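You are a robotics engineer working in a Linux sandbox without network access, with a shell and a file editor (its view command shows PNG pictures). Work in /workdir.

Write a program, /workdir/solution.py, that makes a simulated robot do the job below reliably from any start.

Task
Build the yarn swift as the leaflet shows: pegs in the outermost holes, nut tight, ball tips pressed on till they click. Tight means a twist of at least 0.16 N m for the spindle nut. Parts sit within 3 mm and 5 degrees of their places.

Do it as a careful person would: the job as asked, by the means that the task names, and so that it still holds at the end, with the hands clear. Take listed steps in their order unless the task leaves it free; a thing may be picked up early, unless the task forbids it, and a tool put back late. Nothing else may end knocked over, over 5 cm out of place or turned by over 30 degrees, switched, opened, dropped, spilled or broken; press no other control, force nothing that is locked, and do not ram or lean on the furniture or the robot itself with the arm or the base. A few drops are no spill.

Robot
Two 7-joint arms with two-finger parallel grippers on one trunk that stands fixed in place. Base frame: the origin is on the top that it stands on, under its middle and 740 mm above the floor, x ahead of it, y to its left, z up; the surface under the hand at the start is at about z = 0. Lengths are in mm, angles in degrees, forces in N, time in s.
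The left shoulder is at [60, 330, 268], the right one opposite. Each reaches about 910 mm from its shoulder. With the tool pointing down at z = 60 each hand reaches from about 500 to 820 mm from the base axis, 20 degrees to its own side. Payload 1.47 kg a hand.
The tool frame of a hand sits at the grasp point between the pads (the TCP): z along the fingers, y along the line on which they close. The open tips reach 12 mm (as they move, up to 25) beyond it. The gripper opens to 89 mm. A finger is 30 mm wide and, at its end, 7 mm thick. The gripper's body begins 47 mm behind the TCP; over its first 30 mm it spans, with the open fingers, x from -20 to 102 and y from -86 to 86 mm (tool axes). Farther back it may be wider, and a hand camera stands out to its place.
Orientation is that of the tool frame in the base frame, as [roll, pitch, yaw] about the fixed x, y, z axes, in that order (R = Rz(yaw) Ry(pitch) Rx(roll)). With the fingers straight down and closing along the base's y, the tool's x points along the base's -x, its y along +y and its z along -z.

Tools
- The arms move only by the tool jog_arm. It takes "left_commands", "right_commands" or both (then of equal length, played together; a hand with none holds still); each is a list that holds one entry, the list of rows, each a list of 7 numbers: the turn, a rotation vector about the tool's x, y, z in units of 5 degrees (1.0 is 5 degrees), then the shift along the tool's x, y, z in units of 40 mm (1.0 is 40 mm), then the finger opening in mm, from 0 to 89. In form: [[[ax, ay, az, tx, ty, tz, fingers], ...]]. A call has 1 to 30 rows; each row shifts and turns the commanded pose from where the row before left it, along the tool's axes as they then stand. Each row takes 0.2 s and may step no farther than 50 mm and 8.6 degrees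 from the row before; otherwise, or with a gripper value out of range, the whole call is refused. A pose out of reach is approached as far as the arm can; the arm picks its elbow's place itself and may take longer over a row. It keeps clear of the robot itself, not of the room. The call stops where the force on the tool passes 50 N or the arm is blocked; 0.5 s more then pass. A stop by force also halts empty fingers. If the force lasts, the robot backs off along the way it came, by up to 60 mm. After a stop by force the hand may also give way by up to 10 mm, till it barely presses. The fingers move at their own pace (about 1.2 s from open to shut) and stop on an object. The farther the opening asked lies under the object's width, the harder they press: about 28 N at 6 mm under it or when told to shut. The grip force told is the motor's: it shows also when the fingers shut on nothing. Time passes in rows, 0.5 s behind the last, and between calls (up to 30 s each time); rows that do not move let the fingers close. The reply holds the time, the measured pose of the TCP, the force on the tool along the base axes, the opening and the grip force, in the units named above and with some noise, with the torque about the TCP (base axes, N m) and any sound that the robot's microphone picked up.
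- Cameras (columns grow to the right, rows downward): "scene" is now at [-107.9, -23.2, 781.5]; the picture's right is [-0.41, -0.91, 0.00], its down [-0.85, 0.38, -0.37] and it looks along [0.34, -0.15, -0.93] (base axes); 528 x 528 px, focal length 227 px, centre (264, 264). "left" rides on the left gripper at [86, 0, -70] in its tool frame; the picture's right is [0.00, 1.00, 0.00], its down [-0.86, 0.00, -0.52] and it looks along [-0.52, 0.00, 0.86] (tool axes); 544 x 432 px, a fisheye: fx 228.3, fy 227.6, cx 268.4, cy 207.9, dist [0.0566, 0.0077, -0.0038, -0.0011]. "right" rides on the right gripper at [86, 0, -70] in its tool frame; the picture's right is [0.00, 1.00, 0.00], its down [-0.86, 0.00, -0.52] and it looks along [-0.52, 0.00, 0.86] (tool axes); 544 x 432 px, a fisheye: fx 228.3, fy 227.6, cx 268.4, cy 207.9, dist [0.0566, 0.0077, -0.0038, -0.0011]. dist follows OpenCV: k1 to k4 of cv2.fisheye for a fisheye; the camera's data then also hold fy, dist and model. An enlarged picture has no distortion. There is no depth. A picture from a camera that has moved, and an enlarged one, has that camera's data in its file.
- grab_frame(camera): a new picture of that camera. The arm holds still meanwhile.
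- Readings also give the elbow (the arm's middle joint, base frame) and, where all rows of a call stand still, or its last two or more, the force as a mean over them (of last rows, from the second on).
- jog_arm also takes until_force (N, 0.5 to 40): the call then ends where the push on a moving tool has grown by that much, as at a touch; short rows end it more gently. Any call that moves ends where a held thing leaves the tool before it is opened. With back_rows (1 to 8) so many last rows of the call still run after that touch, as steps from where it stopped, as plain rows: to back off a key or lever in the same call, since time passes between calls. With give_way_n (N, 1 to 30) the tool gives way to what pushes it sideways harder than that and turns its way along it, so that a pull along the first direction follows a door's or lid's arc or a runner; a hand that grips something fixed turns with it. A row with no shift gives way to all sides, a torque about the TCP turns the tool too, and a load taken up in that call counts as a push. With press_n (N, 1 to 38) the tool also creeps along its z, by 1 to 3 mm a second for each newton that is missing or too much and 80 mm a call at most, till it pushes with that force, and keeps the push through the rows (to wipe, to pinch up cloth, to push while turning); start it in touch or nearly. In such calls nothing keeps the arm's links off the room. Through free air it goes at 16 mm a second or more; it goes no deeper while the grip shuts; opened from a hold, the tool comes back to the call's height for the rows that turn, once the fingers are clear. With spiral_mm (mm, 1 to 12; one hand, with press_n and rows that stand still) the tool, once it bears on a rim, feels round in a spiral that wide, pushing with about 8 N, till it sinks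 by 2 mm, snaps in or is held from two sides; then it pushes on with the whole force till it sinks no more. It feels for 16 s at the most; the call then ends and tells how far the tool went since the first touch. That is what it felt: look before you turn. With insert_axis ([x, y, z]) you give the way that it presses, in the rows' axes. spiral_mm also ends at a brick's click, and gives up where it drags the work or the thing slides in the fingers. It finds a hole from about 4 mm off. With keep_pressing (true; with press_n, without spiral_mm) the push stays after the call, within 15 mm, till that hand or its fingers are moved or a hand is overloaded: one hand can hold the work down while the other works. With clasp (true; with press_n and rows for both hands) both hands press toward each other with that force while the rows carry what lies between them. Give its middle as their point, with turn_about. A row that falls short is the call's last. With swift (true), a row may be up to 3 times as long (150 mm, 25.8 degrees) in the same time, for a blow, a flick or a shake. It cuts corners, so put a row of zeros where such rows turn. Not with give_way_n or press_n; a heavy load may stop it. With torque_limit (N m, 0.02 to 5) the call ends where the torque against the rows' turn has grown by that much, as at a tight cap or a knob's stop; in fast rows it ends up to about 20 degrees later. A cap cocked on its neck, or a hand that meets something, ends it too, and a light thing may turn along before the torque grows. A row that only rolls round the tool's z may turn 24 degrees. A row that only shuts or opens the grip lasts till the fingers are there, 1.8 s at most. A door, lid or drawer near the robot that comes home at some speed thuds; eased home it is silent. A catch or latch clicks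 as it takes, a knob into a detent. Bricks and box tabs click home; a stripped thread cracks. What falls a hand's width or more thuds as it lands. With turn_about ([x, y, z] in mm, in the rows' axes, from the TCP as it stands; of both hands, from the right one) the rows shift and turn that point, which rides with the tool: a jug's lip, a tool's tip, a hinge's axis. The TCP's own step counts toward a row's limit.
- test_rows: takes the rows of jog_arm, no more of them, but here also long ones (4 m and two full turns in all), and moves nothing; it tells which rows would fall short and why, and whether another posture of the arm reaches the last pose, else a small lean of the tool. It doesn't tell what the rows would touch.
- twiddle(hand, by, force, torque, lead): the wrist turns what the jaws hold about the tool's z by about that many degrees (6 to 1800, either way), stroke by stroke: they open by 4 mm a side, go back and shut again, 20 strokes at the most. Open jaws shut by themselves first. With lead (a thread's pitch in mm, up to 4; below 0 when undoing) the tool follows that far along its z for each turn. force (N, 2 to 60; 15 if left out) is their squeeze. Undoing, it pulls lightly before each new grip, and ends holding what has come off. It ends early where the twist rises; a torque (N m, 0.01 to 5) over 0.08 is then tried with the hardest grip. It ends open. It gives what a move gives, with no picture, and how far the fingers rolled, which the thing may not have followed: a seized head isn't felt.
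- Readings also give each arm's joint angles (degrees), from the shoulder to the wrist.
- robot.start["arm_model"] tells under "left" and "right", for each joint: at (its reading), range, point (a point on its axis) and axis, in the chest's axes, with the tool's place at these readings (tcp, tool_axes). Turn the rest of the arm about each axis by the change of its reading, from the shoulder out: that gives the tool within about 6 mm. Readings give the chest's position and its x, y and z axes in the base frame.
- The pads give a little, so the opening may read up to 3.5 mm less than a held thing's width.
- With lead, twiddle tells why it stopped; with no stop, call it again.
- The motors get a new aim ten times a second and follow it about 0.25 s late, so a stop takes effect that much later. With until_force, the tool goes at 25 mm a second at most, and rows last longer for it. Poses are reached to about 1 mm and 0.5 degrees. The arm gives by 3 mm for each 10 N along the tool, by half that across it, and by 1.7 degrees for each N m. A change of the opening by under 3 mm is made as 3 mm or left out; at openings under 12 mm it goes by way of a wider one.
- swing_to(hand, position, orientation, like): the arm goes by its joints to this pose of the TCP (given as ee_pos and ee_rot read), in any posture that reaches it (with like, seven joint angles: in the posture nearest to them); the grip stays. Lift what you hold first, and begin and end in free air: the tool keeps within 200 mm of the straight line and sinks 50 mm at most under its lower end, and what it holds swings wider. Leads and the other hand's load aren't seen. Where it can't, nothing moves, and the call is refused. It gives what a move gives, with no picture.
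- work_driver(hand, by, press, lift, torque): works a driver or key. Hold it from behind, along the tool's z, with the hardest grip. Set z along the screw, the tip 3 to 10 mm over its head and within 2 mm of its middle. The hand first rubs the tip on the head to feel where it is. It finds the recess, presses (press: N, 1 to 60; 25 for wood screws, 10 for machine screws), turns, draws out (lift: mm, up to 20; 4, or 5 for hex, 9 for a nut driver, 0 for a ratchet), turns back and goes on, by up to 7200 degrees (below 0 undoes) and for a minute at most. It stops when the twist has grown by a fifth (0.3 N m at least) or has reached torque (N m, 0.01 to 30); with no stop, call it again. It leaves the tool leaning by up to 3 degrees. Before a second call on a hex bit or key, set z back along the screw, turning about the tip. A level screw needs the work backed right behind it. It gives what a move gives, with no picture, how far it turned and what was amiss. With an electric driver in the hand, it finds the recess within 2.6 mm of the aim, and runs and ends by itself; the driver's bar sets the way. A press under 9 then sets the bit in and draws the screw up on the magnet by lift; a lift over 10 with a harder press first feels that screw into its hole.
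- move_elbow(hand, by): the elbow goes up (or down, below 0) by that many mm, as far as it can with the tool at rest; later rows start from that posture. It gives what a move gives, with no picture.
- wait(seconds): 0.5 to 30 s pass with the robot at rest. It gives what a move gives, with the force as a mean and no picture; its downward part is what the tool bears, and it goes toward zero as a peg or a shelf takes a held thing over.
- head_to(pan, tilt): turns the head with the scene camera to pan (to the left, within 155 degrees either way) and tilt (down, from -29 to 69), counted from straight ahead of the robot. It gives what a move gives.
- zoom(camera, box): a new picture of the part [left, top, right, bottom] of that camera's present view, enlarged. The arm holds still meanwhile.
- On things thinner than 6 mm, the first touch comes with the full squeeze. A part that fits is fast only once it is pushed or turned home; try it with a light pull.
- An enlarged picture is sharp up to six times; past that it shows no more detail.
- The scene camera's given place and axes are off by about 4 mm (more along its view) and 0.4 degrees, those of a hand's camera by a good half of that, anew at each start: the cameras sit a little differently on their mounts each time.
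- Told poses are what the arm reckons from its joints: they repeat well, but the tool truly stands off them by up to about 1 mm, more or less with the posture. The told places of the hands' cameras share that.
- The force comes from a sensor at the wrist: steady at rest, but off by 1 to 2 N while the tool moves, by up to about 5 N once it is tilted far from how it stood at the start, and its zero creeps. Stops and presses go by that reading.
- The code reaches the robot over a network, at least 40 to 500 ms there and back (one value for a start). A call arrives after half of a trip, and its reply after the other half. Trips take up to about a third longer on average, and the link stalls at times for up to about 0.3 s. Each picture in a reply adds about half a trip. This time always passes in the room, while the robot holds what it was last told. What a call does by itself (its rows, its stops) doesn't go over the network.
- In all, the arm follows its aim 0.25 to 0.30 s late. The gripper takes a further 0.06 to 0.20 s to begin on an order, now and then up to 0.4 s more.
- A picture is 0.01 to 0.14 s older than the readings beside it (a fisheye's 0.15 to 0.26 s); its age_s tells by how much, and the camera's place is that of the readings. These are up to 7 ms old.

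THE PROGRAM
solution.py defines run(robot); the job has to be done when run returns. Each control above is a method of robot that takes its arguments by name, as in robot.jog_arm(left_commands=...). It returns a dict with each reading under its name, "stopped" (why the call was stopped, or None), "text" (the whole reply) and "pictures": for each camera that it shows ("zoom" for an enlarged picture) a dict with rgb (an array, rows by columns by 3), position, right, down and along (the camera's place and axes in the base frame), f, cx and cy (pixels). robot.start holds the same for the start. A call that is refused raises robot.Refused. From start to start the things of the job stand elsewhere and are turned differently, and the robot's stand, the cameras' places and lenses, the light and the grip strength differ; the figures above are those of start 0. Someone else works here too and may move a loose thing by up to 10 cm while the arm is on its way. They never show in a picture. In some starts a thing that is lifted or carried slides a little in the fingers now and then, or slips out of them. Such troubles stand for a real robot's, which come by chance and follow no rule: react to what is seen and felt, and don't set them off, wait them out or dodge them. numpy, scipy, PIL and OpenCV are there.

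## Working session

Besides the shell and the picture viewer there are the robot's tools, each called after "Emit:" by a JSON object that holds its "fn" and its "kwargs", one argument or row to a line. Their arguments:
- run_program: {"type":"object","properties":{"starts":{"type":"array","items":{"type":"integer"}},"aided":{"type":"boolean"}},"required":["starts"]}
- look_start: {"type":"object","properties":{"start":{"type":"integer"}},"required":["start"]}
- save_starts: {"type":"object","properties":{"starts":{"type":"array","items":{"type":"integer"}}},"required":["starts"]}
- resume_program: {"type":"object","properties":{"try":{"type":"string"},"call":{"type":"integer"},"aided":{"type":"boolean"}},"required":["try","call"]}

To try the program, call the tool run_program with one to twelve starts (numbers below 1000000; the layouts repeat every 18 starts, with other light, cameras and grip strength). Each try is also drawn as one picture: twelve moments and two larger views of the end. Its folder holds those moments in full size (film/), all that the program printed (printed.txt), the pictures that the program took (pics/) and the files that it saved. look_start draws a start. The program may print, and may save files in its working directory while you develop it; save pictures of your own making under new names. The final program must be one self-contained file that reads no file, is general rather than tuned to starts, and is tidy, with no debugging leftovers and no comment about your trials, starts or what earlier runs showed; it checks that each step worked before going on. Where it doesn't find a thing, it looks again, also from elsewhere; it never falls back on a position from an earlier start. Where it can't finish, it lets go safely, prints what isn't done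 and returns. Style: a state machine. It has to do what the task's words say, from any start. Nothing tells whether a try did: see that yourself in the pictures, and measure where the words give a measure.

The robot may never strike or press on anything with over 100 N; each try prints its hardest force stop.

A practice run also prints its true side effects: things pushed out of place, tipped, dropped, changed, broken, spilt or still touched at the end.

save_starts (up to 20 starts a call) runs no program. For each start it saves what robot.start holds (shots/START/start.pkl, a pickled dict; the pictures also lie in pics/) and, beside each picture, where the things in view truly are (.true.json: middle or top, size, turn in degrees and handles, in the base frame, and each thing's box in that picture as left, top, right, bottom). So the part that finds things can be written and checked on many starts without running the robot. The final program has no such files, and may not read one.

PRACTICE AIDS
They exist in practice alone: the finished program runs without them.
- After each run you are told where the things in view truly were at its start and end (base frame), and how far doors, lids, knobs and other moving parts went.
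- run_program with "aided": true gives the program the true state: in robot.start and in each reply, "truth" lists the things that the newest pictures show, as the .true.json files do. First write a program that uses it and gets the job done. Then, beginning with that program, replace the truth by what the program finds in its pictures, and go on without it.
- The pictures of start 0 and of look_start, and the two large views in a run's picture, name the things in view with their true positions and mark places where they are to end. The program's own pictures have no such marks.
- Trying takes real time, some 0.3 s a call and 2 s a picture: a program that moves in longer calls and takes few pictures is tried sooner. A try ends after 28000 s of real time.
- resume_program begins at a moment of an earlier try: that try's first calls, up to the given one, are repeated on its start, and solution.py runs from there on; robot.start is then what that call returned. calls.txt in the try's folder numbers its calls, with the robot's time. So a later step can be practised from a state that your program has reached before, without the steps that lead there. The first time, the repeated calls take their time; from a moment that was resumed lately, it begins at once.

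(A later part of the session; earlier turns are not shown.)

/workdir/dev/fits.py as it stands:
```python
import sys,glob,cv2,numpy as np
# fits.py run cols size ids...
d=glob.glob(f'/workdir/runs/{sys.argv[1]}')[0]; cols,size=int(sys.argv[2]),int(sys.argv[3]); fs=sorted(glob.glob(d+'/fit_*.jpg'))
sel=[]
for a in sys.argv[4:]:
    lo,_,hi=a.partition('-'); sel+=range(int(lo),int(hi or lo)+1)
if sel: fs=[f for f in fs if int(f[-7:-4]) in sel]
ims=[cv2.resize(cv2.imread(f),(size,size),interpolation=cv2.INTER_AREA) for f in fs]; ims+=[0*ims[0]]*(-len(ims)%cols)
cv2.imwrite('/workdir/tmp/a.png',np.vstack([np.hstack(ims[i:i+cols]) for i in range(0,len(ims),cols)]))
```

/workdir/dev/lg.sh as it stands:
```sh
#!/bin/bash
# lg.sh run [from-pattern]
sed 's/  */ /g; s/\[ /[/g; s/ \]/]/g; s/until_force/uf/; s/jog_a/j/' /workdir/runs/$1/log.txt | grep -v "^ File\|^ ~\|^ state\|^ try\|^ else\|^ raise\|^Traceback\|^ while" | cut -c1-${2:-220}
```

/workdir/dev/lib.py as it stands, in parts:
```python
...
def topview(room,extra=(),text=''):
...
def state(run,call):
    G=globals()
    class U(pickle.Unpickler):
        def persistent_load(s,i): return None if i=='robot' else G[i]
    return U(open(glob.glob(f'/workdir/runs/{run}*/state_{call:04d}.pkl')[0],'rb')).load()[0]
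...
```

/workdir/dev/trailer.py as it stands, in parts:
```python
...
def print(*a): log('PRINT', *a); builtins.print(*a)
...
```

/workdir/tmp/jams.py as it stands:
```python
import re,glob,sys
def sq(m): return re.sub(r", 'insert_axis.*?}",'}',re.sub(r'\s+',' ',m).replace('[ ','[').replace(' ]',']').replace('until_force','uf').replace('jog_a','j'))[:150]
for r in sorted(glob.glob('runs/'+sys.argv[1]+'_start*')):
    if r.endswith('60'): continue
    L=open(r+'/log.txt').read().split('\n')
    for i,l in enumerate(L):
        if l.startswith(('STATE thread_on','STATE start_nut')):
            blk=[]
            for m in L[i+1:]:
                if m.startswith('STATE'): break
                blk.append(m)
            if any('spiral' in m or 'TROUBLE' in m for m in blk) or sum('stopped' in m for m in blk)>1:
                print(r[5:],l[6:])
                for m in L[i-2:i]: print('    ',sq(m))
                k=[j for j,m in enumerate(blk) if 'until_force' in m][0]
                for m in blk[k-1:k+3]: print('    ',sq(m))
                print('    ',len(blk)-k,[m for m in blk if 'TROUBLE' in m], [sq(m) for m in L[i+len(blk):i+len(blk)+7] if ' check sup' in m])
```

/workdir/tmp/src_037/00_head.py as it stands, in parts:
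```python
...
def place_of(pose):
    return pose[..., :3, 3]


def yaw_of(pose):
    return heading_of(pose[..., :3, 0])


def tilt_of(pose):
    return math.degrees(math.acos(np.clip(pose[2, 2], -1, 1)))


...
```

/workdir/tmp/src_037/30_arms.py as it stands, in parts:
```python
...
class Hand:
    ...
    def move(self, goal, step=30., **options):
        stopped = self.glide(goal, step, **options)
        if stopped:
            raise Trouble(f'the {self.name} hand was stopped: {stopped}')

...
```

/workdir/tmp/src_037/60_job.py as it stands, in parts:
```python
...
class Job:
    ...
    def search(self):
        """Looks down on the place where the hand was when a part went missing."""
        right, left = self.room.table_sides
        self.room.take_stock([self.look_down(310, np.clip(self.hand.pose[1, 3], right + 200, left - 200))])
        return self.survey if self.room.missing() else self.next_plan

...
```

```bash
cd /workdir && python3 tmp/jams.py '037' | cut -c1-170 | head -150
```

```text
037_start55 thread_on call 53 built 1 foot
      fit 15 measure_load sup 0.88 n 91 at [280.2 331.1 145.3] d [0. 0. 0.6] [-0. -0.1 0.]
      fit 16 measure_load sup 0.96 n 25 at [280.3 331.3 145.3] d [0.2 0.1 0.] [0. 0. 0.]
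      55 97s j l 2 [326. 383.8 133.5] [-179.9 0.2 48.9] F [-0.2 -0.2 -1.4] T [10 -9 0] w 40.0 27.8
      56 100s j l 10 {'uf': 8} [326.3 384.2 123.3] [-179.9 0.2 48.9] F [-0.3 0. -1.7] T [8 -10 0] w 40.0 27.1
      57 102s j l 30 {'uf': 6} [326.2 384.2 111.5] [-179.9 0.2 48.9] F [-0.2 0. -1.7] T [9 -9 0] w 40.0 27.2 stopped in row 7 (left
      58 109s j l 30 {'uf': 4} [325.6 384.4 76.] [-179.9 0.2 48.9] F [0.6 0.6 -1.2] T [7 -6 0] w 40.0 27.8
     5 [] [' fit 17 check sup 0.90 n 127 at [280.4 332. 0.] d [-0.7 0. 0.] [0. 0. -0.3]']
037_start55 thread_on call 104 built 3 washer
      fit 25 measure_load sup 0.94 n 109 at [280.3 330.8 156.2] d [-0. 0.3 -0.2] [0. 0. 0.]
      fit 26 measure_seat sup 0.87 n 42 at [280.5 331.9 0.] d [-0.1 -0. 0.] [0. 0. 0.]
      110 197s j l 2 [281.2 331.9 145.5] [-180. -0.1 34.] F [-0.1 0. -0.4] T [-1 -1 1] w 31.6 28.1
      111 200s j l 11 {'uf': 8} [281.3 332.2 138.6] [-180. -0.1 34.] F [0. 0. -0.2] T [-2 1 0] w 31.6 27.6 stopped in row 11 (lef
      112 206s j l 2 {'press_n': 8, 'spiral_mm': 5} [281.8 332. 86.9] [-179.6 0.6 34.1] F [-0.3 0.2 0.5] T [-4 0 0] w 31.3 27.9 the left tool went since th
      113 207s j l 3 {'uf': 4} [282. 332. 86.9] [-179.6 0.6 34.1] F [-0.3 0.2 0.1] T [-4 -1 0] w 31.3 27.6 stopped in row 3 (left
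     3 [] [' fit 27 check sup 0.74 n 151 at [281.9 332.4 62.] d [1.4 -0.4 0.] [0. 0. 0.]']
037_start55 thread_on call 163 built 5 upper arm
      fit 41 measure_load sup 0.84 n 105 at [278.5 330.2 144.8] d [0. 0.1 0.5] [0. -0. 0.]
      fit 42 measure_load sup 1.00 n 25 at [279.2 330.9 144.8] d [1. -0. 0.] [0. 0. 0.]
      165 280s j l 2 [310.5 366. 136.4] [179.9 -0.1 48.6] F [0. 0. -2.] T [5 -4 0] w 33.9 27.6
      166 283s j l 11 {'uf': 8} [310.4 366.2 126.2] [179.9 -0.1 48.6] F [0.4 0.2 -1.7] T [5 -4 0] w 33.9 28.1
      167 285s j l 11 {'uf': 6} [310.6 366.5 114.6] [-180. -0.1 48.6] F [-0.1 0.1 -1.8] T [4 -6 1] w 33.9 28.2 stopped in row 7 (left
      168 290s j l 19 {'uf': 4} [310.4 366.5 96.1] [179.9 0. 48.6] F [-0.1 -0.1 0.] T [0 0 -1] w 33.9 28.1 stopped in row 18 (lef
     3 [] [' fit 43 check sup 0.85 n 145 at [280. 332.3 70.] d [-0.1 0.7 0.] [0. 0. 0.1]']
037_start56 thread_on call 155 built 4 lower arm
      fit 62 measure_load sup 0.69 n 162 at [296.5 -275.7 145.3] d [0.1 -0.6 -0.1] [0. -0.4 0.]
      fit 63 measure_load sup 1.00 n 25 at [296.5 -275.3 145.3] d [0.3 0.3 -0.] [0. 0. 0.]
      157 268s j r 2 [325. -239.3 144.9] [179.9 0.3 52.1] F [-0.2 -0.4 -1.8] T [13 -7 -1] w 33.9 22.6
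      158 271s j r 10 {'uf': 8} [324.7 -239.3 135.3] [179.9 0.3 52.1] F [-0.4 -0.7 -1.5] T [16 -11 -2] w 33.9 23.2
      159 273s j r 14 {'uf': 6} [325.2 -239.7 122.6] [179.9 0.3 52.1] F [-0.3 -0.5 -2.1] T [13 -9 -1] w 33.9 23.3 stopped in row 7 (righ
      160 279s j r 26 {'uf': 4} [324.6 -239.6 95.7] [179.9 0.3 52.1] F [-0.2 -0.5 -0.8] T [12 -9 0] w 33.9 22.8 stopped in row 25 (rig
     3 [] [' fit 64 check sup 0.81 n 250 at [296.8 -275.3 70.] d [-0.7 0.2 0.] [0. 0. -0.1]']
037_start56 thread_on call 209 built 6 washer
      fit 74 measure_load sup 0.99 n 109 at [297.4 -274.2 156.5] d [0. -0.2 -0.] [0. 0. 0.]
      fit 75 measure_seat sup 1.00 n 42 at [297.5 -275. 0.] d [0.1 0.1 0.] [0. 0. 0.]
      211 355s j r 2 [297.8 -275.2 143.9] [180. -0.1 -37.8] F [-0.8 -0.8 0.1] T [11 -13 0] w 31.6 23.2
      212 358s j r 10 {'uf': 8} [297.8 -275.2 135.5] [180. -0.1 -37.8] F [-0.4 -0.7 -0.4] T [10 -7 0] w 31.6 23.1
      213 360s j r 7 {'uf': 6} [297.8 -275.1 121.7] [180. -0.1 -37.8] F [-1.2 -0.8 0.3] T [11 -12 -1] w 31.6 23.2 stopped in row 7 (righ
      214 361s j r 11 {'uf': 4} [297.9 -275.1 121.7] [180. -0.1 -37.8] F [-1. -0.9 0.4] T [11 -12 0] w 31.6 23.4 stopped in row 2 (righ
     9 ['TROUBLE the washer did not go down to its place'] []
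037_start56 thread_on call 222 built 6 washer
      fit 76 measure_load sup 0.98 n 112 at [297.4 -275.2 157.] d [0. -0.1 -0.2] [0. 0. 0.]
      fit 77 measure_seat sup 1.00 n 42 at [297.4 -275.1 0.] d [0.1 0. 0.] [0. 0. 0.]
      226 376s j r 2 [297.9 -274.9 145.5] [180. -0.1 -37.8] F [-0.8 -1. -0.3] T [14 -12 -1] w 31.6 22.7
      227 380s j r 11 {'uf': 8} [298. -274.8 138.5] [180. -0.1 -37.8] F [-0.9 -1.1 0.4] T [13 -7 0] w 31.6 22.5 stopped in row 11 (rig
      228 384s j r 2 {'press_n': 8, 'spiral_mm': 5} [296.5 -275.1 112.9] [-179.8 -0.2 -37.8] F [-0.9 -0.9 0.6] T [11 -10 -1] w 31.6 23.3 the right tool wen
      229 385s j r 3 {'uf': 4} [297. -275. 112.9] [-179.8 -0.2 -37.8] F [-0.6 -0.9 0.] T [12 -10 -1] w 31.6 22.3 stopped in row 3 (righ
     3 [] [' fit 78 check sup 0.83 n 151 at [297.3 -275. 88.] d [-0.2 0.1 0.] [0. 0. 0.]']
037_start58 thread_on call 165 built 5 upper arm
      fit 41 measure_load sup 0.51 n 84 at [269.4 -294.9 144.4] d [0.2 0.5 0.1] [0. -1.2 -0.]
      fit 42 measure_load sup 1.00 n 25 at [269.3 -295.2 144.4] d [0.1 -0.3 0.] [0. 0. 0.]
      167 251s j r 2 [313.4 -324.8 134.9] [-179.9 1.3 -34.8] F [-0.2 -0.3 -1.9] T [0 -10 1] w 34.1 27.8
      168 254s j r 10 {'uf': 8} [313.1 -325. 125.3] [-179.9 1.2 -34.8] F [-0.4 -0.3 -2.1] T [0 -12 1] w 34.1 27.5
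      169 256s j r 10 {'uf': 6} [313.4 -324.7 113.5] [-179.9 1.2 -34.8] F [-0.1 -0.3 -2.] T [2 -8 0] w 34.1 28.1 stopped in row 7 (righ
      170 260s j r 19 {'uf': 4} [313.6 -324.7 95.4] [-179.9 1.2 -34.8] F [-0.4 -0.4 -1.] T [-2 -5 1] w 34.1 27.9 stopped in row 18 (rig
     3 [] [' fit 43 check sup 0.81 n 172 at [273.7 -297.6 70.] d [0.7 -0.2 0.] [0. 0. 0.1]']
037_start58 thread_on call 189 built 6 washer
      fit 46 measure_load sup 0.92 n 105 at [272.8 -297. 157.4] d [0. -0.4 -0.2] [0. 0. 0.]
      fit 47 measure_seat sup 1.00 n 42 at [273.7 -298.2 0.] d [0.6 1.1 0.] [0. 0. 0.]
      191 286s j r 2 [274. -298. 144.4] [-180. -0.1 -20.4] F [-0.3 -0.2 -0.5] T [3 -4 0] w 30.8 28.3
      192 288s j r 10 {'uf': 8} [273.5 -297.8 134.2] [-180. 0. -20.4] F [0.1 0. -0.6] T [1 1 1] w 30.8 27.8
      193 290s j r 7 {'uf': 6} [273.9 -297.9 121.7] [-180. 0. -20.4] F [-0.5 0. -0.3] T [3 -1 1] w 30.8 28.1 stopped in row 7 (righ
      194 292s j r 10 {'uf': 4} [274. -297.9 121.7] [-180. -0.1 -20.4] F [-0.1 0. -0.1] T [2 0 0] w 30.8 27.8 stopped in row 3 (righ
     8 ['TROUBLE the washer did not go down to its place'] []
037_start59 thread_on call 105 built 3 washer
      fit 25 measure_load sup 0.86 n 117 at [281.4 385.5 155.6] d [0. -0.5 -0.1] [0. 0. 0.]
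      fit 26 measure_seat sup 0.98 n 42 at [281.7 385.6 0.] d [0.4 -0.1 0.] [0. 0. 0.]
      109 172s j l 2 [281.3 385.8 145.8] [-180. 0. 30.7] F [0.2 -0.1 0.1] T [2 3 0] w 32.1 26.7
      110 175s j l 11 {'uf': 8} [282. 385.9 139.4] [-180. 0. 30.7] F [0.2 -0.3 0.2] T [4 3 0] w 32.1 27.3 stopped in row 11 (lef
      111 180s j l 2 {'press_n': 8, 'spiral_mm': 5} [282.5 386.1 88.2] [-179.8 0.5 30.8] F [0.1 -0.3 0.8] T [2 2 0] w 32.1 27.0 the left tool went since th
      112 181s j l 3 {'uf': 4} [282.8 386.2 88.2] [-179.8 0.5 30.8] F [0.1 -0.1 0.6] T [0 3 0] w 32.1 26.7 stopped in row 2 (left
     3 [] [' fit 27 check sup 0.74 n 150 at [283. 386. 62.] d [1.3 -0.3 0.] [0. 0. 0.]']
037_start61 thread_on call 159 built 5 upper arm
      fit 41 measure_load sup 0.62 n 93 at [275. -280.9 145.] d [0.1 -0.7 -0.2] [0. -0.6 0.]
      fit 42 measure_load sup 1.00 n 25 at [275. -280.9 145.] d [0. 0. 0.] [0. 0. 0.]
      165 262s j r 2 [300.6 -241.1 136.] [179.9 0.5 56.9] F [-0.2 -0.1 -1.7] T [6 -6 -1] w 33.9 27.7
      166 265s j r 11 {'uf': 8} [300.8 -241.8 125.8] [179.9 0.5 56.9] F [0.3 0.4 -1.7] T [5 -7 -1] w 33.9 28.0
      167 267s j r 10 {'uf': 6} [300.7 -241.4 113.8] [179.9 0.5 56.9] F [-0.2 0.2 -1.7] T [3 -8 -2] w 33.9 27.8 stopped in row 7 (righ
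      168 272s j r 19 {'uf': 4} [300.6 -241.1 95.5] [179.9 0.5 56.9] F [-0.1 0.2 0.1] T [4 -2 -2] w 33.9 27.7 stopped in row 19 (rig
     3 [] [' fit 43 check sup 0.88 n 158 at [275.1 -279.7 70.] d [-0.5 0.6 0.] [0. 0. -0.]']
037_start62 thread_on call 189 built 6 washer
      fit 46 measure_load sup 0.94 n 107 at [288.7 333.6 156.6] d [0. -0.2 0.3] [0. 0. 0.]
      fit 47 measure_seat sup 1.00 n 42 at [288.7 333.6 0.] d [-0.3 0.3 0.] [0. 0. 0.]
      191 314s j l 2 [288.3 333.5 145.2] [180. 0. -16.3] F [0.2 -0.3 -0.3] T [5 3 -1] w 31.2 27.8
      192 317s j l 11 {'uf': 8} [288.4 333.4 134.5] [180. 0. -16.3] F [0.1 -0.4 -0.3] T [6 2 -2] w 31.2 27.3
      193 320s j l 7 {'uf': 6} [288.5 333.5 121.9] [180. 0. -16.3] F [-0.1 -0.1 -0.2] T [2 2 0] w 31.2 27.5 stopped in row 7 (left
      194 322s j l 11 {'uf': 4} [288.6 333.6 113.7] [180. 0. -16.3] F [-0.3 -0.3 0.7] T [6 8 -1] w 31.2 27.9 stopped in row 11 (lef
     3 [] [' fit 48 check sup 0.81 n 151 at [289.1 333.4 88.] d [0.4 -0. 0.] [0. 0. 0.]']
037_start62 start_nut call 234 built 7 nut
      fit 52 measure_load sup 0.77 n 121 at [287.5 332.7 157.3] d [-0. -0.3 0.3] [0. 0. 0.]
      fit 53 measure_seat sup 0.99 n 42 at [288.5 333.9 0.] d [-0.1 -0.4 0.] [0. 0. 0.]
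      238 390s j l 2 [289.4 334.6 146.3] [180. 0.1 28.4] F [0.4 -0.4 -0.7] T [6 6 0] w 29.9 27.8
      239 393s j l 11 {'uf': 8} [289.2 334.4 140.6] [180. 0.1 28.4] F [-0.7 -0.5 -0.4] T [4 -3 0] w 29.9 27.5 stopped in row 11 (lef
      240 395s j l 2 {'press_n': 8, 'spiral_mm': 5} [288.4 334.3 131.6] [180. 0.1 28.4] F [-0.7 -1.3 0.5] T [8 12 1] w 29.9 27.7 the left tool went since t
      241 397s j l 17 {'uf': 3} [288.6 334.4 131.6] [180. 0.1 28.4] F [0.1 -0.4 0.] T [6 9 1] w 29.9 27.9 stopped in row 5 (left
     3 [] []
037_start63 thread_on call 69 built 1 foot
      fit 19 measure_load sup 0.57 n 92 at [287.6 308.1 144.7] d [0. 0.5 -1.] [0. -0.1 -0.]
      fit 20 measure_load sup 0.80 n 25 at [286.7 308.9 144.7] d [-1.2 -0.1 0.] [0. 0. 0.]
      71 119s j l 2 [330.6 255.8 134.6] [180. 0.1 -49.9] F [0. -0.5 -1.4] T [0 -7 0] w 40.0 25.4
      72 122s j l 10 {'uf': 8} [331.5 255.8 125.5] [180. 0. -49.9] F [0.6 -0.6 -1.3] T [-5 -4 0] w 40.0 25.6
      73 124s j l 30 {'uf': 6} [331.3 255.2 111.8] [180. 0. -49.9] F [-0.2 -0.2 -1.5] T [-6 -10 0] w 40.0 26.0 stopped in row 8 (left
      74 125s j l 30 {'uf': 4} [331.1 255.7 111.2] [180. 0. -49.9] F [0.4 -0.6 -1.5] T [-3 -8 -1] w 40.0 25.5 stopped in row 4 (left
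     11 ['TROUBLE the foot did not go down to its place'] []
037_start63 thread_on call 155 built 3 washer
      fit 35 measure_load sup 0.86 n 111 at [286.5 309.3 156.9] d [0. -0.4 -0.8] [0. 0. 0.]
      fit 36 measure_seat sup 0.98 n 42 at [286.6 309.2 0.] d [0.2 -0.2 0.] [0. 0. 0.]
      159 267s j l 2 [286.5 309.8 145.4] [179.9 0. -35.3] F [-0.1 -0.3 -0.1] T [5 -3 2] w 31.5 25.8
      160 270s j l 11 {'uf': 8} [286.5 309.5 135.5] [179.9 0. -35.3] F [0.1 -0.3 0.] T [5 0 2] w 31.5 25.5
      161 272s j l 17 {'uf': 6} [287.4 309.3 121.9] [179.9 0. -35.3] F [-0.1 0. 0.] T [1 -4 2] w 31.5 25.6 stopped in row 8 (left
      162 279s j l 30 {'uf': 4} [287.4 309.4 88.2] [179.9 0. -35.3] F [0.2 -0.4 0.3] T [7 3 2] w 31.5 26.0 stopped in row 30 (lef
     3 [] [' fit 37 check sup 0.75 n 150 at [286.9 309.9 62.] d [-0.1 0.8 0.] [0. 0. 0.]']
037_start63 thread_on call 185 built 4 lower arm
      fit 44 measure_load sup 0.67 n 172 at [286.1 308.8 144.] d [-0. -0.2 0.] [0. 0. 0.]
      fit 45 measure_load sup 0.92 n 25 at [286. 308.9 144.] d [-0. 0.2 0.] [0. 0. 0.]
      187 311s j l 2 [320.6 337.6 146.6] [179.9 0. 40.] F [-0.1 -0.2 -1.4] T [9 -9 2] w 34.0 26.1
      188 314s j l 11 {'uf': 8} [320.6 337.5 142.7] [179.9 0.4 39.9] F [0.4 -0.7 -0.9] T [16 -4 2] w 34.0 26.5 stopped in row 9 (left
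      189 324s j l 2 {'press_n': 8, 'spiral_mm': 5} [316.1 342.1 136.6] [179.7 2.5 40.1] F [-0.1 -0.3 -1.3] T [10 -9 2] w 34.0 25.7 the left tool went sinc
      190 326s j l 14 {'uf': 6} [316.5 342.2 136.2] [179.6 2.7 40.] F [-0.3 -0.1 -1.6] T [8 -12 1] w 34.0 26.2 stopped in row 3 (left
     12 ['TROUBLE the lower arm did not go down to its place'] []
037_start63 thread_on call 226 built 4 lower arm
      fit 52 measure_load sup 0.64 n 250 at [287.2 309.3 141.5] d [0.4 -0.4 -2.6] [0. -1.8 0.]
      fit 53 measure_load sup 0.92 n 25 at [287.3 309.2 141.5] d [-0. -0.1 -0.] [0. 0. 0.]
      232 380s j l 2 [320.6 338.3 147.5] [-179.9 1.9 39.9] F [0. -0.6 -1.5] T [15 -7 2] w 34.0 26.2
      233 383s j l 11 {'uf': 8} [320.9 338. 143.4] [-179.9 2.2 39.8] F [0.2 -0.4 -1.] T [12 -7 2] w 34.0 25.7 stopped in row 9 (left
      234 389s j l 2 {'press_n': 8, 'spiral_mm': 5} [322.5 338.8 96.9] [-179.7 3. 39.3] F [-0.2 -0.4 -1.4] T [10 -10 2] w 34.0 25.3 the left tool went sinc
      235 390s j l 3 {'uf': 4} [322.8 338.9 96.9] [-179.7 3. 39.2] F [0.4 -0.5 -0.5] T [10 -5 3] w 34.0 25.9 stopped in row 3 (left
     3 [] [' fit 54 check sup 0.82 n 252 at [286.4 309.3 70.] d [-0.1 0.2 0.] [0. 0. 0.1]']
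037_start63 start_nut call 324 built 7 nut
      fit 97 measure_load sup 0.83 n 111 at [285.9 309.5 157.5] d [-0. -0.1 -0.4] [0. 0. 0.]
      fit 98 measure_seat sup 0.93 n 42 at [286. 309.5 0.] d [0.1 -0.1 0.] [0. 0. 0.]
      330 531s j l 2 [286. 309.2 146.7] [-180. -0.1 54.7] F [0.1 -0.2 -0.5] T [5 1 1] w 29.2 25.4
      331 534s j l 11 {'uf': 8} [286.3 309. 140.3] [-180. -0.1 54.7] F [-0.8 -0.1 -0.8] T [5 -5 1] w 29.2 26.0 stopped in row 11 (lef
      332 552s j l 2 {'press_n': 8, 'spiral_mm': 5} [283.8 313.7 129.7] [179.8 -0.1 55.1] F [-2.6 -6. 6.1] T [9 1 0] w 28.8 26.1 the left tool went since t
      333 554s j l 17 {'uf': 3} [283.5 314.1 129.8] [179.6 -0.1 55.] F [0.6 -3. 0.] T [5 -4 1] w 28.8 26.0 stopped in row 3 (left
     3 [] []
037_start65 thread_on call 77 built 2 spacer
      fit 20 measure_load sup 0.95 n 137 at [286.7 254.2 176.2] d [0. -0.2 0.5] [0. 0. 0.]
      fit 21 measure_seat sup 0.96 n 42 at [286.9 254.3 0.] d [0. 0.1 0.] [0. 0. 0.]
      81 132s j l 2 [286.6 254.7 170.2] [179.9 0.2 37.9] F [0.1 0.1 -0.3] T [-2 0 -1] w 37.7 26.8
      82 135s j l 10 {'uf': 8} [286.7 255. 160.] [179.9 0.2 37.9] F [0.3 0.3 0.] T [-5 4 0] w 37.7 28.0
      83 137s j l 30 {'uf': 6} [286.7 255.1 135.7] [179.9 0.2 37.9] F [0.1 0.2 0.4] T [-4 1 0] w 22.4 1.1 stopped in row 10 (left hand): the held thing lef
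      84 138s j l 30 {'uf': 4} [286.9 255.1 135.9] [179.8 0.1 37.9] F [-0.2 0.3 0.7] T [-4 -3 -1] w 7.3 28.3 stopped in row 2 (left
     11 ['TROUBLE the spacer did not go down to its place'] []
```

```bash
cd /workdir && dev/lg.sh 037_start63 170 | grep -v "fit_rest\|^PRINT" | awk '/STATE check call 16[0-9]/,/STATE thread_on call 185/' | head -50; python3 dev/fits.py 037_start63 3 540 42 43 44 45 52 53; python3 - <<'E'
exec(open('/workdir/dev/lib.py').read())
j=state('037_start54',58)
cv2.imwrite('/workdir/tmp/b.png',cv2.resize(topview(j.room),None,fx=2,fy=2))
print([(p.name,None if p.pose is None else place_of(p.pose).round()) for p in j.room.parts[:6]], j.worker.name)
E
```

```text
STATE check call 162 built 3 washer
 163 280s j l 2 [287.5 309.4 88.1] [179.9 0. -35.3] F [0.2 -0.4 0.1] T [6 1 2] w 43.7 0.1
 164 282s j l 6 [286.8 309.5 165.1] [-180. 0. -35.3] F [0. -0.2 0.1] T [4 -2 1] w 43.7 0.1
 fit 37 check sup 0.75 n 150 at [286.9 309.9 62.] d [-0.1 0.8 0.] [0. 0. 0.]
STATE tick_off call 165 built 3 washer
STATE choose call 165 built 4 washer
STATE approach call 165 built 4 lower arm
 166 286s swing l [340.1 644.5 96.1] [179.9 -0.1 5.1] F [0.1 -0.3 -0.1] T [6 -1 2] w 43.7 0.1
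 167 288s j l 2 [339.4 645.5 96.2] [179.9 -0.1 5.1] F [-0.4 -0.5 0.2] T [8 -9 1] w 47.6 0.0
 fit 38 fitted sup 0.51 n 247 at [291.8 638.3 2.2] d [-4.2 -3. 2.2] [0. 0. -0.1]
 shows 0.00
 fit 39 fitted sup 0.88 n 164 at [300.1 639. 2.2] d [4.1 -3. 2.2] [0. 0. -0.1]
 shows 1.00
STATE choose call 168 built 4 upper arm
STATE approach call 168 built 4 lower arm
 169 290s swing l [375.9 521.9 96.8] [-179.6 0.1 2.9] F [-0.2 -0.5 0.8] T [7 -5 2] w 47.6 0.1
 170 291s j l 2 [376. 522. 96.8] [-179.8 0.1 3.] F [0.1 -0.3 0.5] T [5 0 2] w 47.6 0.1
 fit 40 fitted sup 0.86 n 266 at [336.9 519.4 2.] d [4.8 -1. 2.] [0. 0. -0.2]
 shows 0.87
 fit 41 fitted sup 0.86 n 266 at [336.9 519.4 2.] d [4.8 -1. 2.] [0. 0. -0.2]
 shows 1.00
STATE pick call 171 built 4 lower arm
 172 293s j l 1 [380.4 521.2 71.1] [-179.9 0.2 3.] F [0.2 -0.3 0.1] T [5 1 2] w 47.6 0.0
 173 295s j l 6 {'uf': 8} [381.1 521.5 36.4] [-179.9 0.1 3.] F [0.2 -0.7 0.1] T [11 2 2] w 47.6 0.1
 174 296s j l 1 [380.6 521.4 39.1] [-179.8 0.1 3.] F [-0.3 -0.7 -0.1] T [12 -5 1] w 47.6 0.0
 175 297s j l 2 [380.7 521.1 30.] [-179.9 0.1 3.] F [0.2 -0.3 0.2] T [6 1 2] w 47.6 0.0
 176 298s j l 2 [380.8 521.2 27.7] [-179.9 0.1 3.] F [0.2 -0.4 0.3] T [6 1 2] w 47.6 0.1
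 177 300s j l 2 [380.8 521.1 27.5] [-179.8 0.1 3.] F [0.3 -0.6 0.1] T [9 1 3] w 34.0 25.9
 fit 42 measure_load sup 0.54 n 173 at [336.6 518.9 0.1] d [-0.3 0. -0.] [0. 0. 0.]
 fit 43 measure_load sup 0.88 n 25 at [336.5 518.9 0.1] d [-0.1 0. -0.] [0. 0. 0.]
 180 303s j l 6 [380.8 521.2 51.4] [-179.9 0. 3.] F [-0.1 -0.9 -1.6] T [16 -10 1] w 34.0 25.5
 181 304s j l 4 [380.8 521.5 97.4] [-179.8 0. 3.] F [0.3 -0.2 -1.5] T [4 -5 1] w 34.0 26.4
STATE bring call 181 built 4 lower arm
 182 307s swing l [399.6 339.3 289.9] [-179.7 0. 40.] F [0. -0.3 -1.6] T [10 -7 1] w 34.0 25.8
 183 308s swing l [319.9 337.4 171.5] [179.9 -0.1 40.] F [0. -0.4 -1.3] T [13 -7 2] w 34.0 25.9
 fit 44 measure_load sup 0.67 n 172 at [286.1 308.8 144.] d [-0. -0.2 0.] [0. 0. 0.]
 fit 45 measure_load sup 0.92 n 25 at [286. 308.9 144.] d [-0. 0.2 0.] [0. 0. 0.]
STATE thread_on call 185 built 4 lower arm
[('lower arm', array([218., 157.,   0.])), ('upper arm', array([310.,  75.,   0.])), ('foot', array([206., 209.,   0.])), ('base', array([ 280., -219.,   -0.])), ('leaflet', array([ 484., -309.,    0.])), ('rack', array([ 132., -473.,    0.]))] right
```

View /workdir/tmp/a.png

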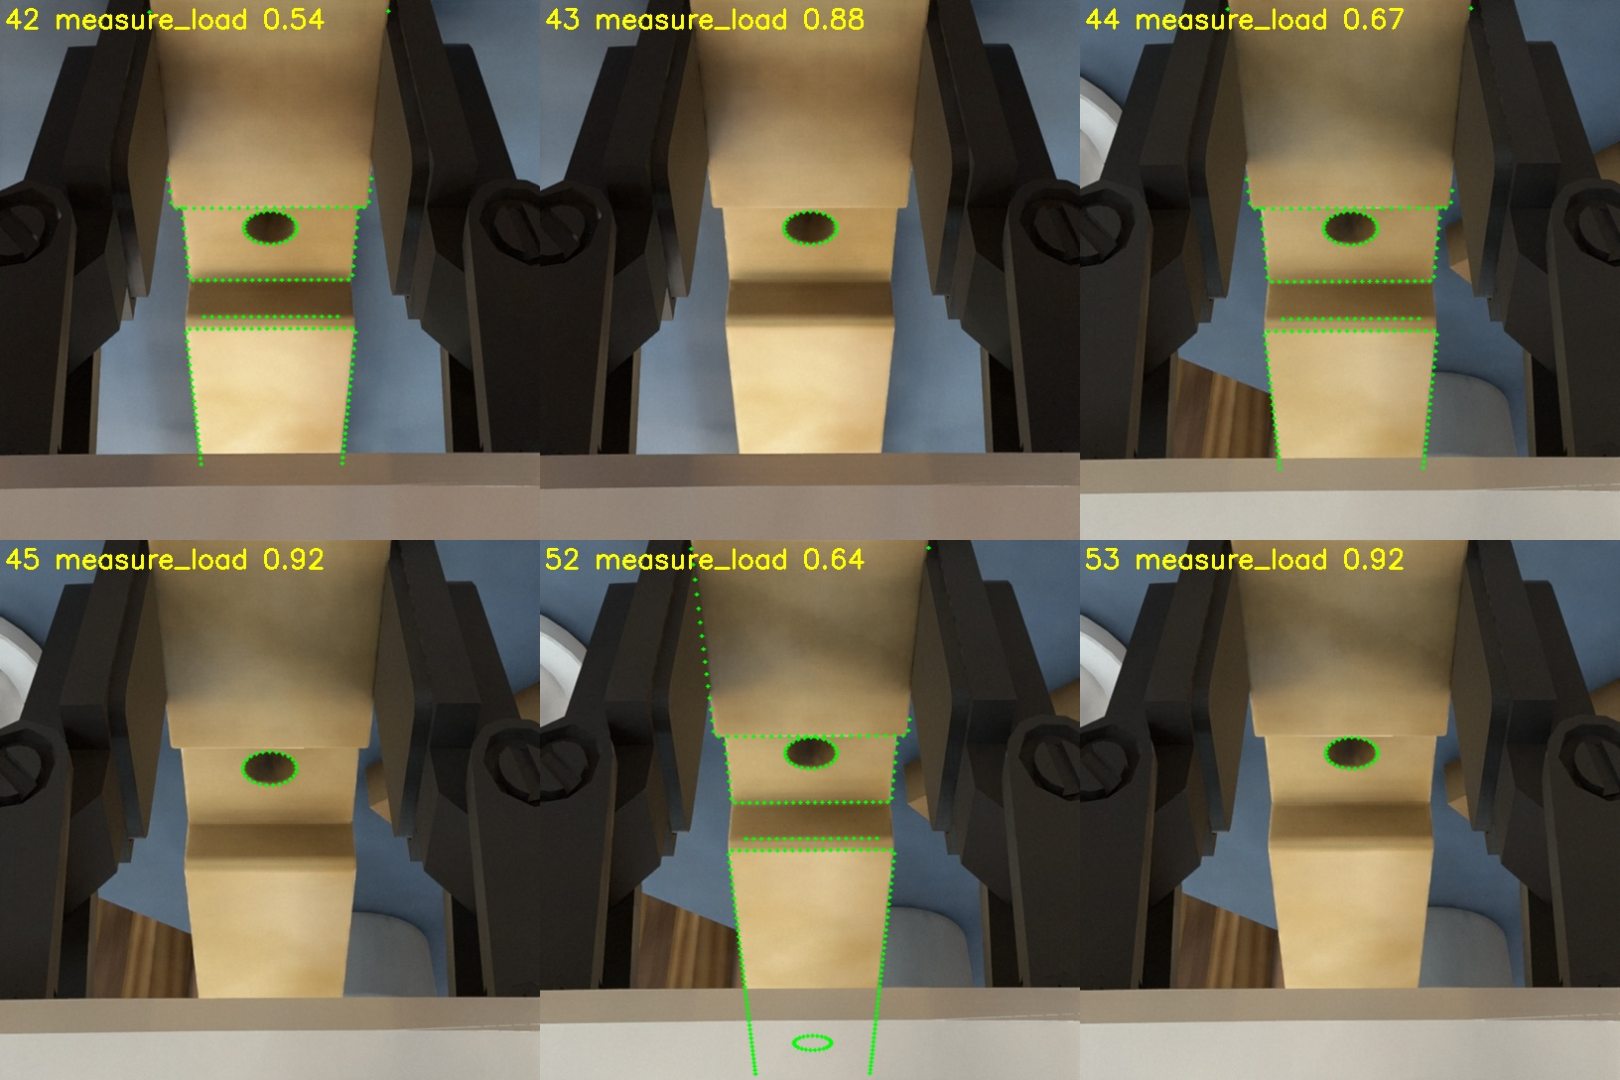

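View /workdir/tmp/b.png

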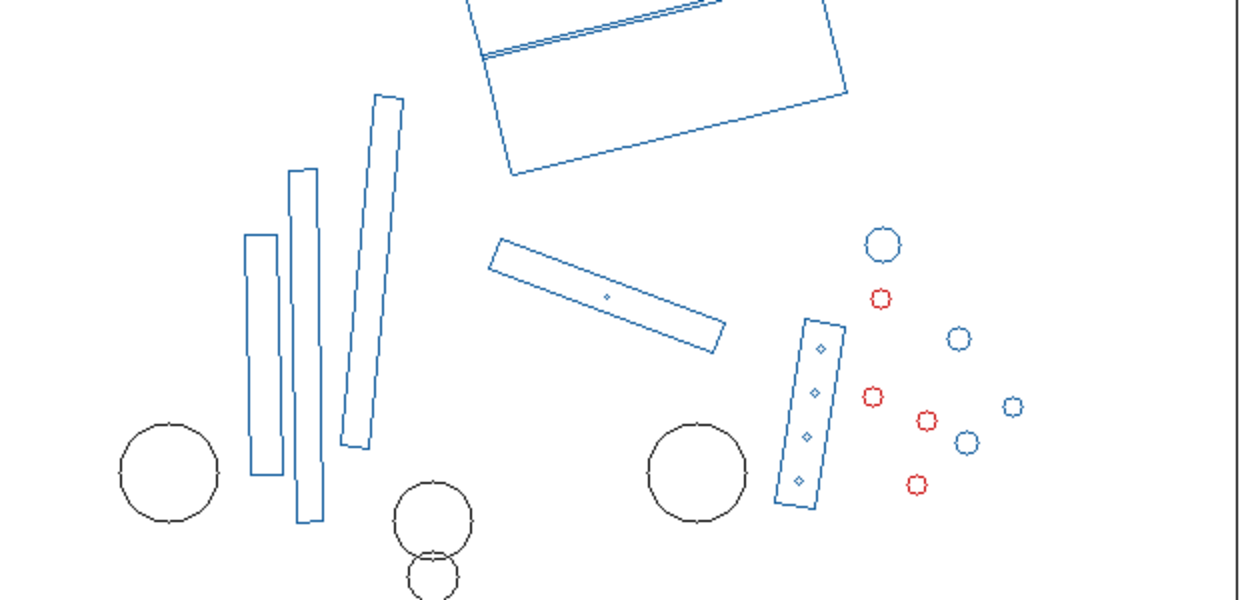

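```bash
cd /workdir && python3 - <<'E'
exec(open('/workdir/dev/lib.py').read())
import re
for d in sorted(glob.glob('runs/03[67]_*')):
    t=open(d+'/log.txt').read()
    for m in re.finditer(r'STATE thread_on call (\d+) built \d+ (lower arm|upper arm|foot)\n(.*?)STATE \w+.*?\n(.*?)STATE',t,re.S):
        try: j=state(d[5:],int(m.group(1)))
        except Exception as e: continue
        c=re.search(r'check sup (\S+) .* d (\[.*?\])',m.group(4))
        print(d[-2:],m.group(2),'heading',round(float(yaw_of(j.move.hold))),'off',round(j.move.hold[0,3]),'lean',round(180-tilt_of(j.move.hold)),'spiral'*('spiral' in m.group(3)),m.group(3).count('stopped'),c and c.group(2))
E
```

```text
36 foot heading 0 off 68 lean 0  1 [-0.4  0.4  0. ]
36 lower arm heading 0 off 44 lean 0  1 [ 0.2 -0.   0. ]
36 upper arm heading 0 off 44 lean 0  1 [-0.1  0.1  0. ]
38 foot heading 0 off 68 lean 0  1 [-2.  -0.1  0. ]
38 lower arm heading 0 off 44 lean 0  1 [ 0.2 -0.4  0. ]
38 upper arm heading 0 off 44 lean 0  1 [0.9 0.  0. ]
39 foot heading 0 off 68 lean 0  1 [-1.5 -0.2  0. ]
39 lower arm heading 0 off 44 lean 0  1 [1.5 0.2 0. ]
39 upper arm heading 0 off 44 lean 0  1 [1.3 0.1 0. ]
42 foot heading 0 off 68 lean 0  1 [-0.6  0.1  0. ]
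42 lower arm heading 0 off 44 lean 0  1 [-0.4 -0.3  0. ]
42 upper arm heading 0 off 44 lean 0  3 [ 0.3 -0.2  0. ]
43 foot heading 0 off 68 lean 0  1 [-1.2  0.4  0. ]
43 lower arm heading 0 off 44 lean 0  1 [ 0.5 -0.1  0. ]
43 upper arm heading 0 off 44 lean 0  2 [ 0.5 -0.5  0. ]
44 foot heading 0 off 68 lean 0  1 [-1.3  0.1  0. ]
44 lower arm heading 0 off 44 lean 0  1 [-0.3 -0.   0. ]
44 upper arm heading 0 off 44 lean 0  1 [0.2 0.3 0. ]
45 foot heading 0 off 68 lean 0  1 [-0.9 -0.5  0. ]
45 lower arm heading 0 off 44 lean 0  2 [-0.6  0.3  0. ]
45 upper arm heading 0 off 44 lean 0  1 [0.6 0.1 0. ]
49 foot heading 0 off 68 lean 0  1 [-1.6  0.2  0. ]
49 lower arm heading 0 off 44 lean 0  1 [-0.2  0.2  0. ]
49 upper arm heading 0 off 44 lean 0  1 [ 0.7 -0.5  0. ]
50 foot heading 0 off 68 lean 0  2 [-2.3  0.5  0. ]
50 lower arm heading 0 off 44 lean 0  1 [0.1 0.2 0. ]
50 upper arm heading 0 off 44 lean 0  4 [-0.2  1.   0. ]
51 foot heading 0 off 68 lean 0  1 [-0.2 -0.6  0. ]
51 lower arm heading 0 off 44 lean 0  1 [-0.1 -0.8  0. ]
51 upper arm heading 0 off 44 lean 0  1 [0.6 0.6 0. ]
53 foot heading 0 off 68 lean 0  1 [-0.4  0.   0. ]
53 lower arm heading 0 off 70 lean 0  1 [-0.5 -0.3  0. ]
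53 upper arm heading 0 off 44 lean 0  1 [0.1 0.9 0. ]
55 foot heading 0 off 68 lean 0  2 [-0.7  0.   0. ]
55 lower arm heading 0 off 44 lean 0  1 [0.5 0.4 0. ]
55 upper arm heading 0 off 44 lean 0  2 [-0.1  0.7  0. ]
56 foot heading 0 off 68 lean 0  1 [-0.7  0.4  0. ]
56 lower arm heading 0 off 44 lean 0  2 [-0.7  0.2  0. ]
56 upper arm heading 0 off 44 lean 0  1 [0.6 0.1 0. ]
57 foot heading 0 off 68 lean 0  1 [0.1 0.1 0. ]
57 lower arm heading 0 off 44 lean 0  1 [ 1.2 -0.   0. ]
57 upper arm heading 0 off 44 lean 0  1 [ 0.2 -0.1  0. ]
58 foot heading 0 off 68 lean 0  1 [-0.1 -1.1  0. ]
58 lower arm heading 0 off 44 lean 0  1 [-1.5 -0.3  0. ]
58 upper arm heading 0 off 44 lean 0  2 [ 0.7 -0.2  0. ]
59 foot heading 0 off 68 lean 0  1 [-0.2  0.1  0. ]
59 lower arm heading 0 off 44 lean 0  1 [0.9 0.7 0. ]
59 upper arm heading 0 off 44 lean 0  1 [-0.1  0.2  0. ]
60 foot heading 0 off 68 lean 0  8 None
60 foot heading 0 off 68 lean 0  1 [-1.6 -0.6  0. ]
60 lower arm heading 0 off 44 lean 0 spiral 1 None
60 lower arm heading 0 off 44 lean 0 spiral 9 None
60 lower arm heading 0 off 44 lean 0 spiral 9 None
60 lower arm heading 0 off 44 lean 0 spiral 1 None
60 lower arm heading 0 off 44 lean 0 spiral 1 None
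61 foot heading 0 off 68 lean 0  1 [-0.5  0.2  0. ]
61 lower arm heading 0 off 44 lean 0  1 [-0.6  0.1  0. ]
61 upper arm heading 0 off 44 lean 0  2 [-0.5  0.6  0. ]
62 foot heading 0 off 68 lean 0  1 [-0.9  1.   0. ]
62 lower arm heading 0 off 44 lean 0  1 [ 0.1 -0.6  0. ]
62 upper arm heading 0 off 44 lean 0  1 [0.1 0.  0. ]
63 foot heading 0 off 68 lean 0  6 None
63 foot heading 0 off 68 lean 0  1 [-0.9  0.2  0. ]
63 lower arm heading 0 off 44 lean 0 spiral 10 None
63 lower arm heading 0 off 44 lean 0 spiral 3 [-0.1  0.2  0. ]
63 upper arm heading 0 off 44 lean 0  1 [-0.8  0.4  0. ]
64 foot heading 0 off 68 lean 0  1 [ 0.7 -0.2  0. ]
64 lower arm heading 0 off 44 lean 0  1 [-0.3  0.1  0. ]
64 upper arm heading 0 off 44 lean 0  1 [ 0.7 -0.   0. ]
65 foot heading 0 off 68 lean 0  1 [0.5 0.  0. ]
```

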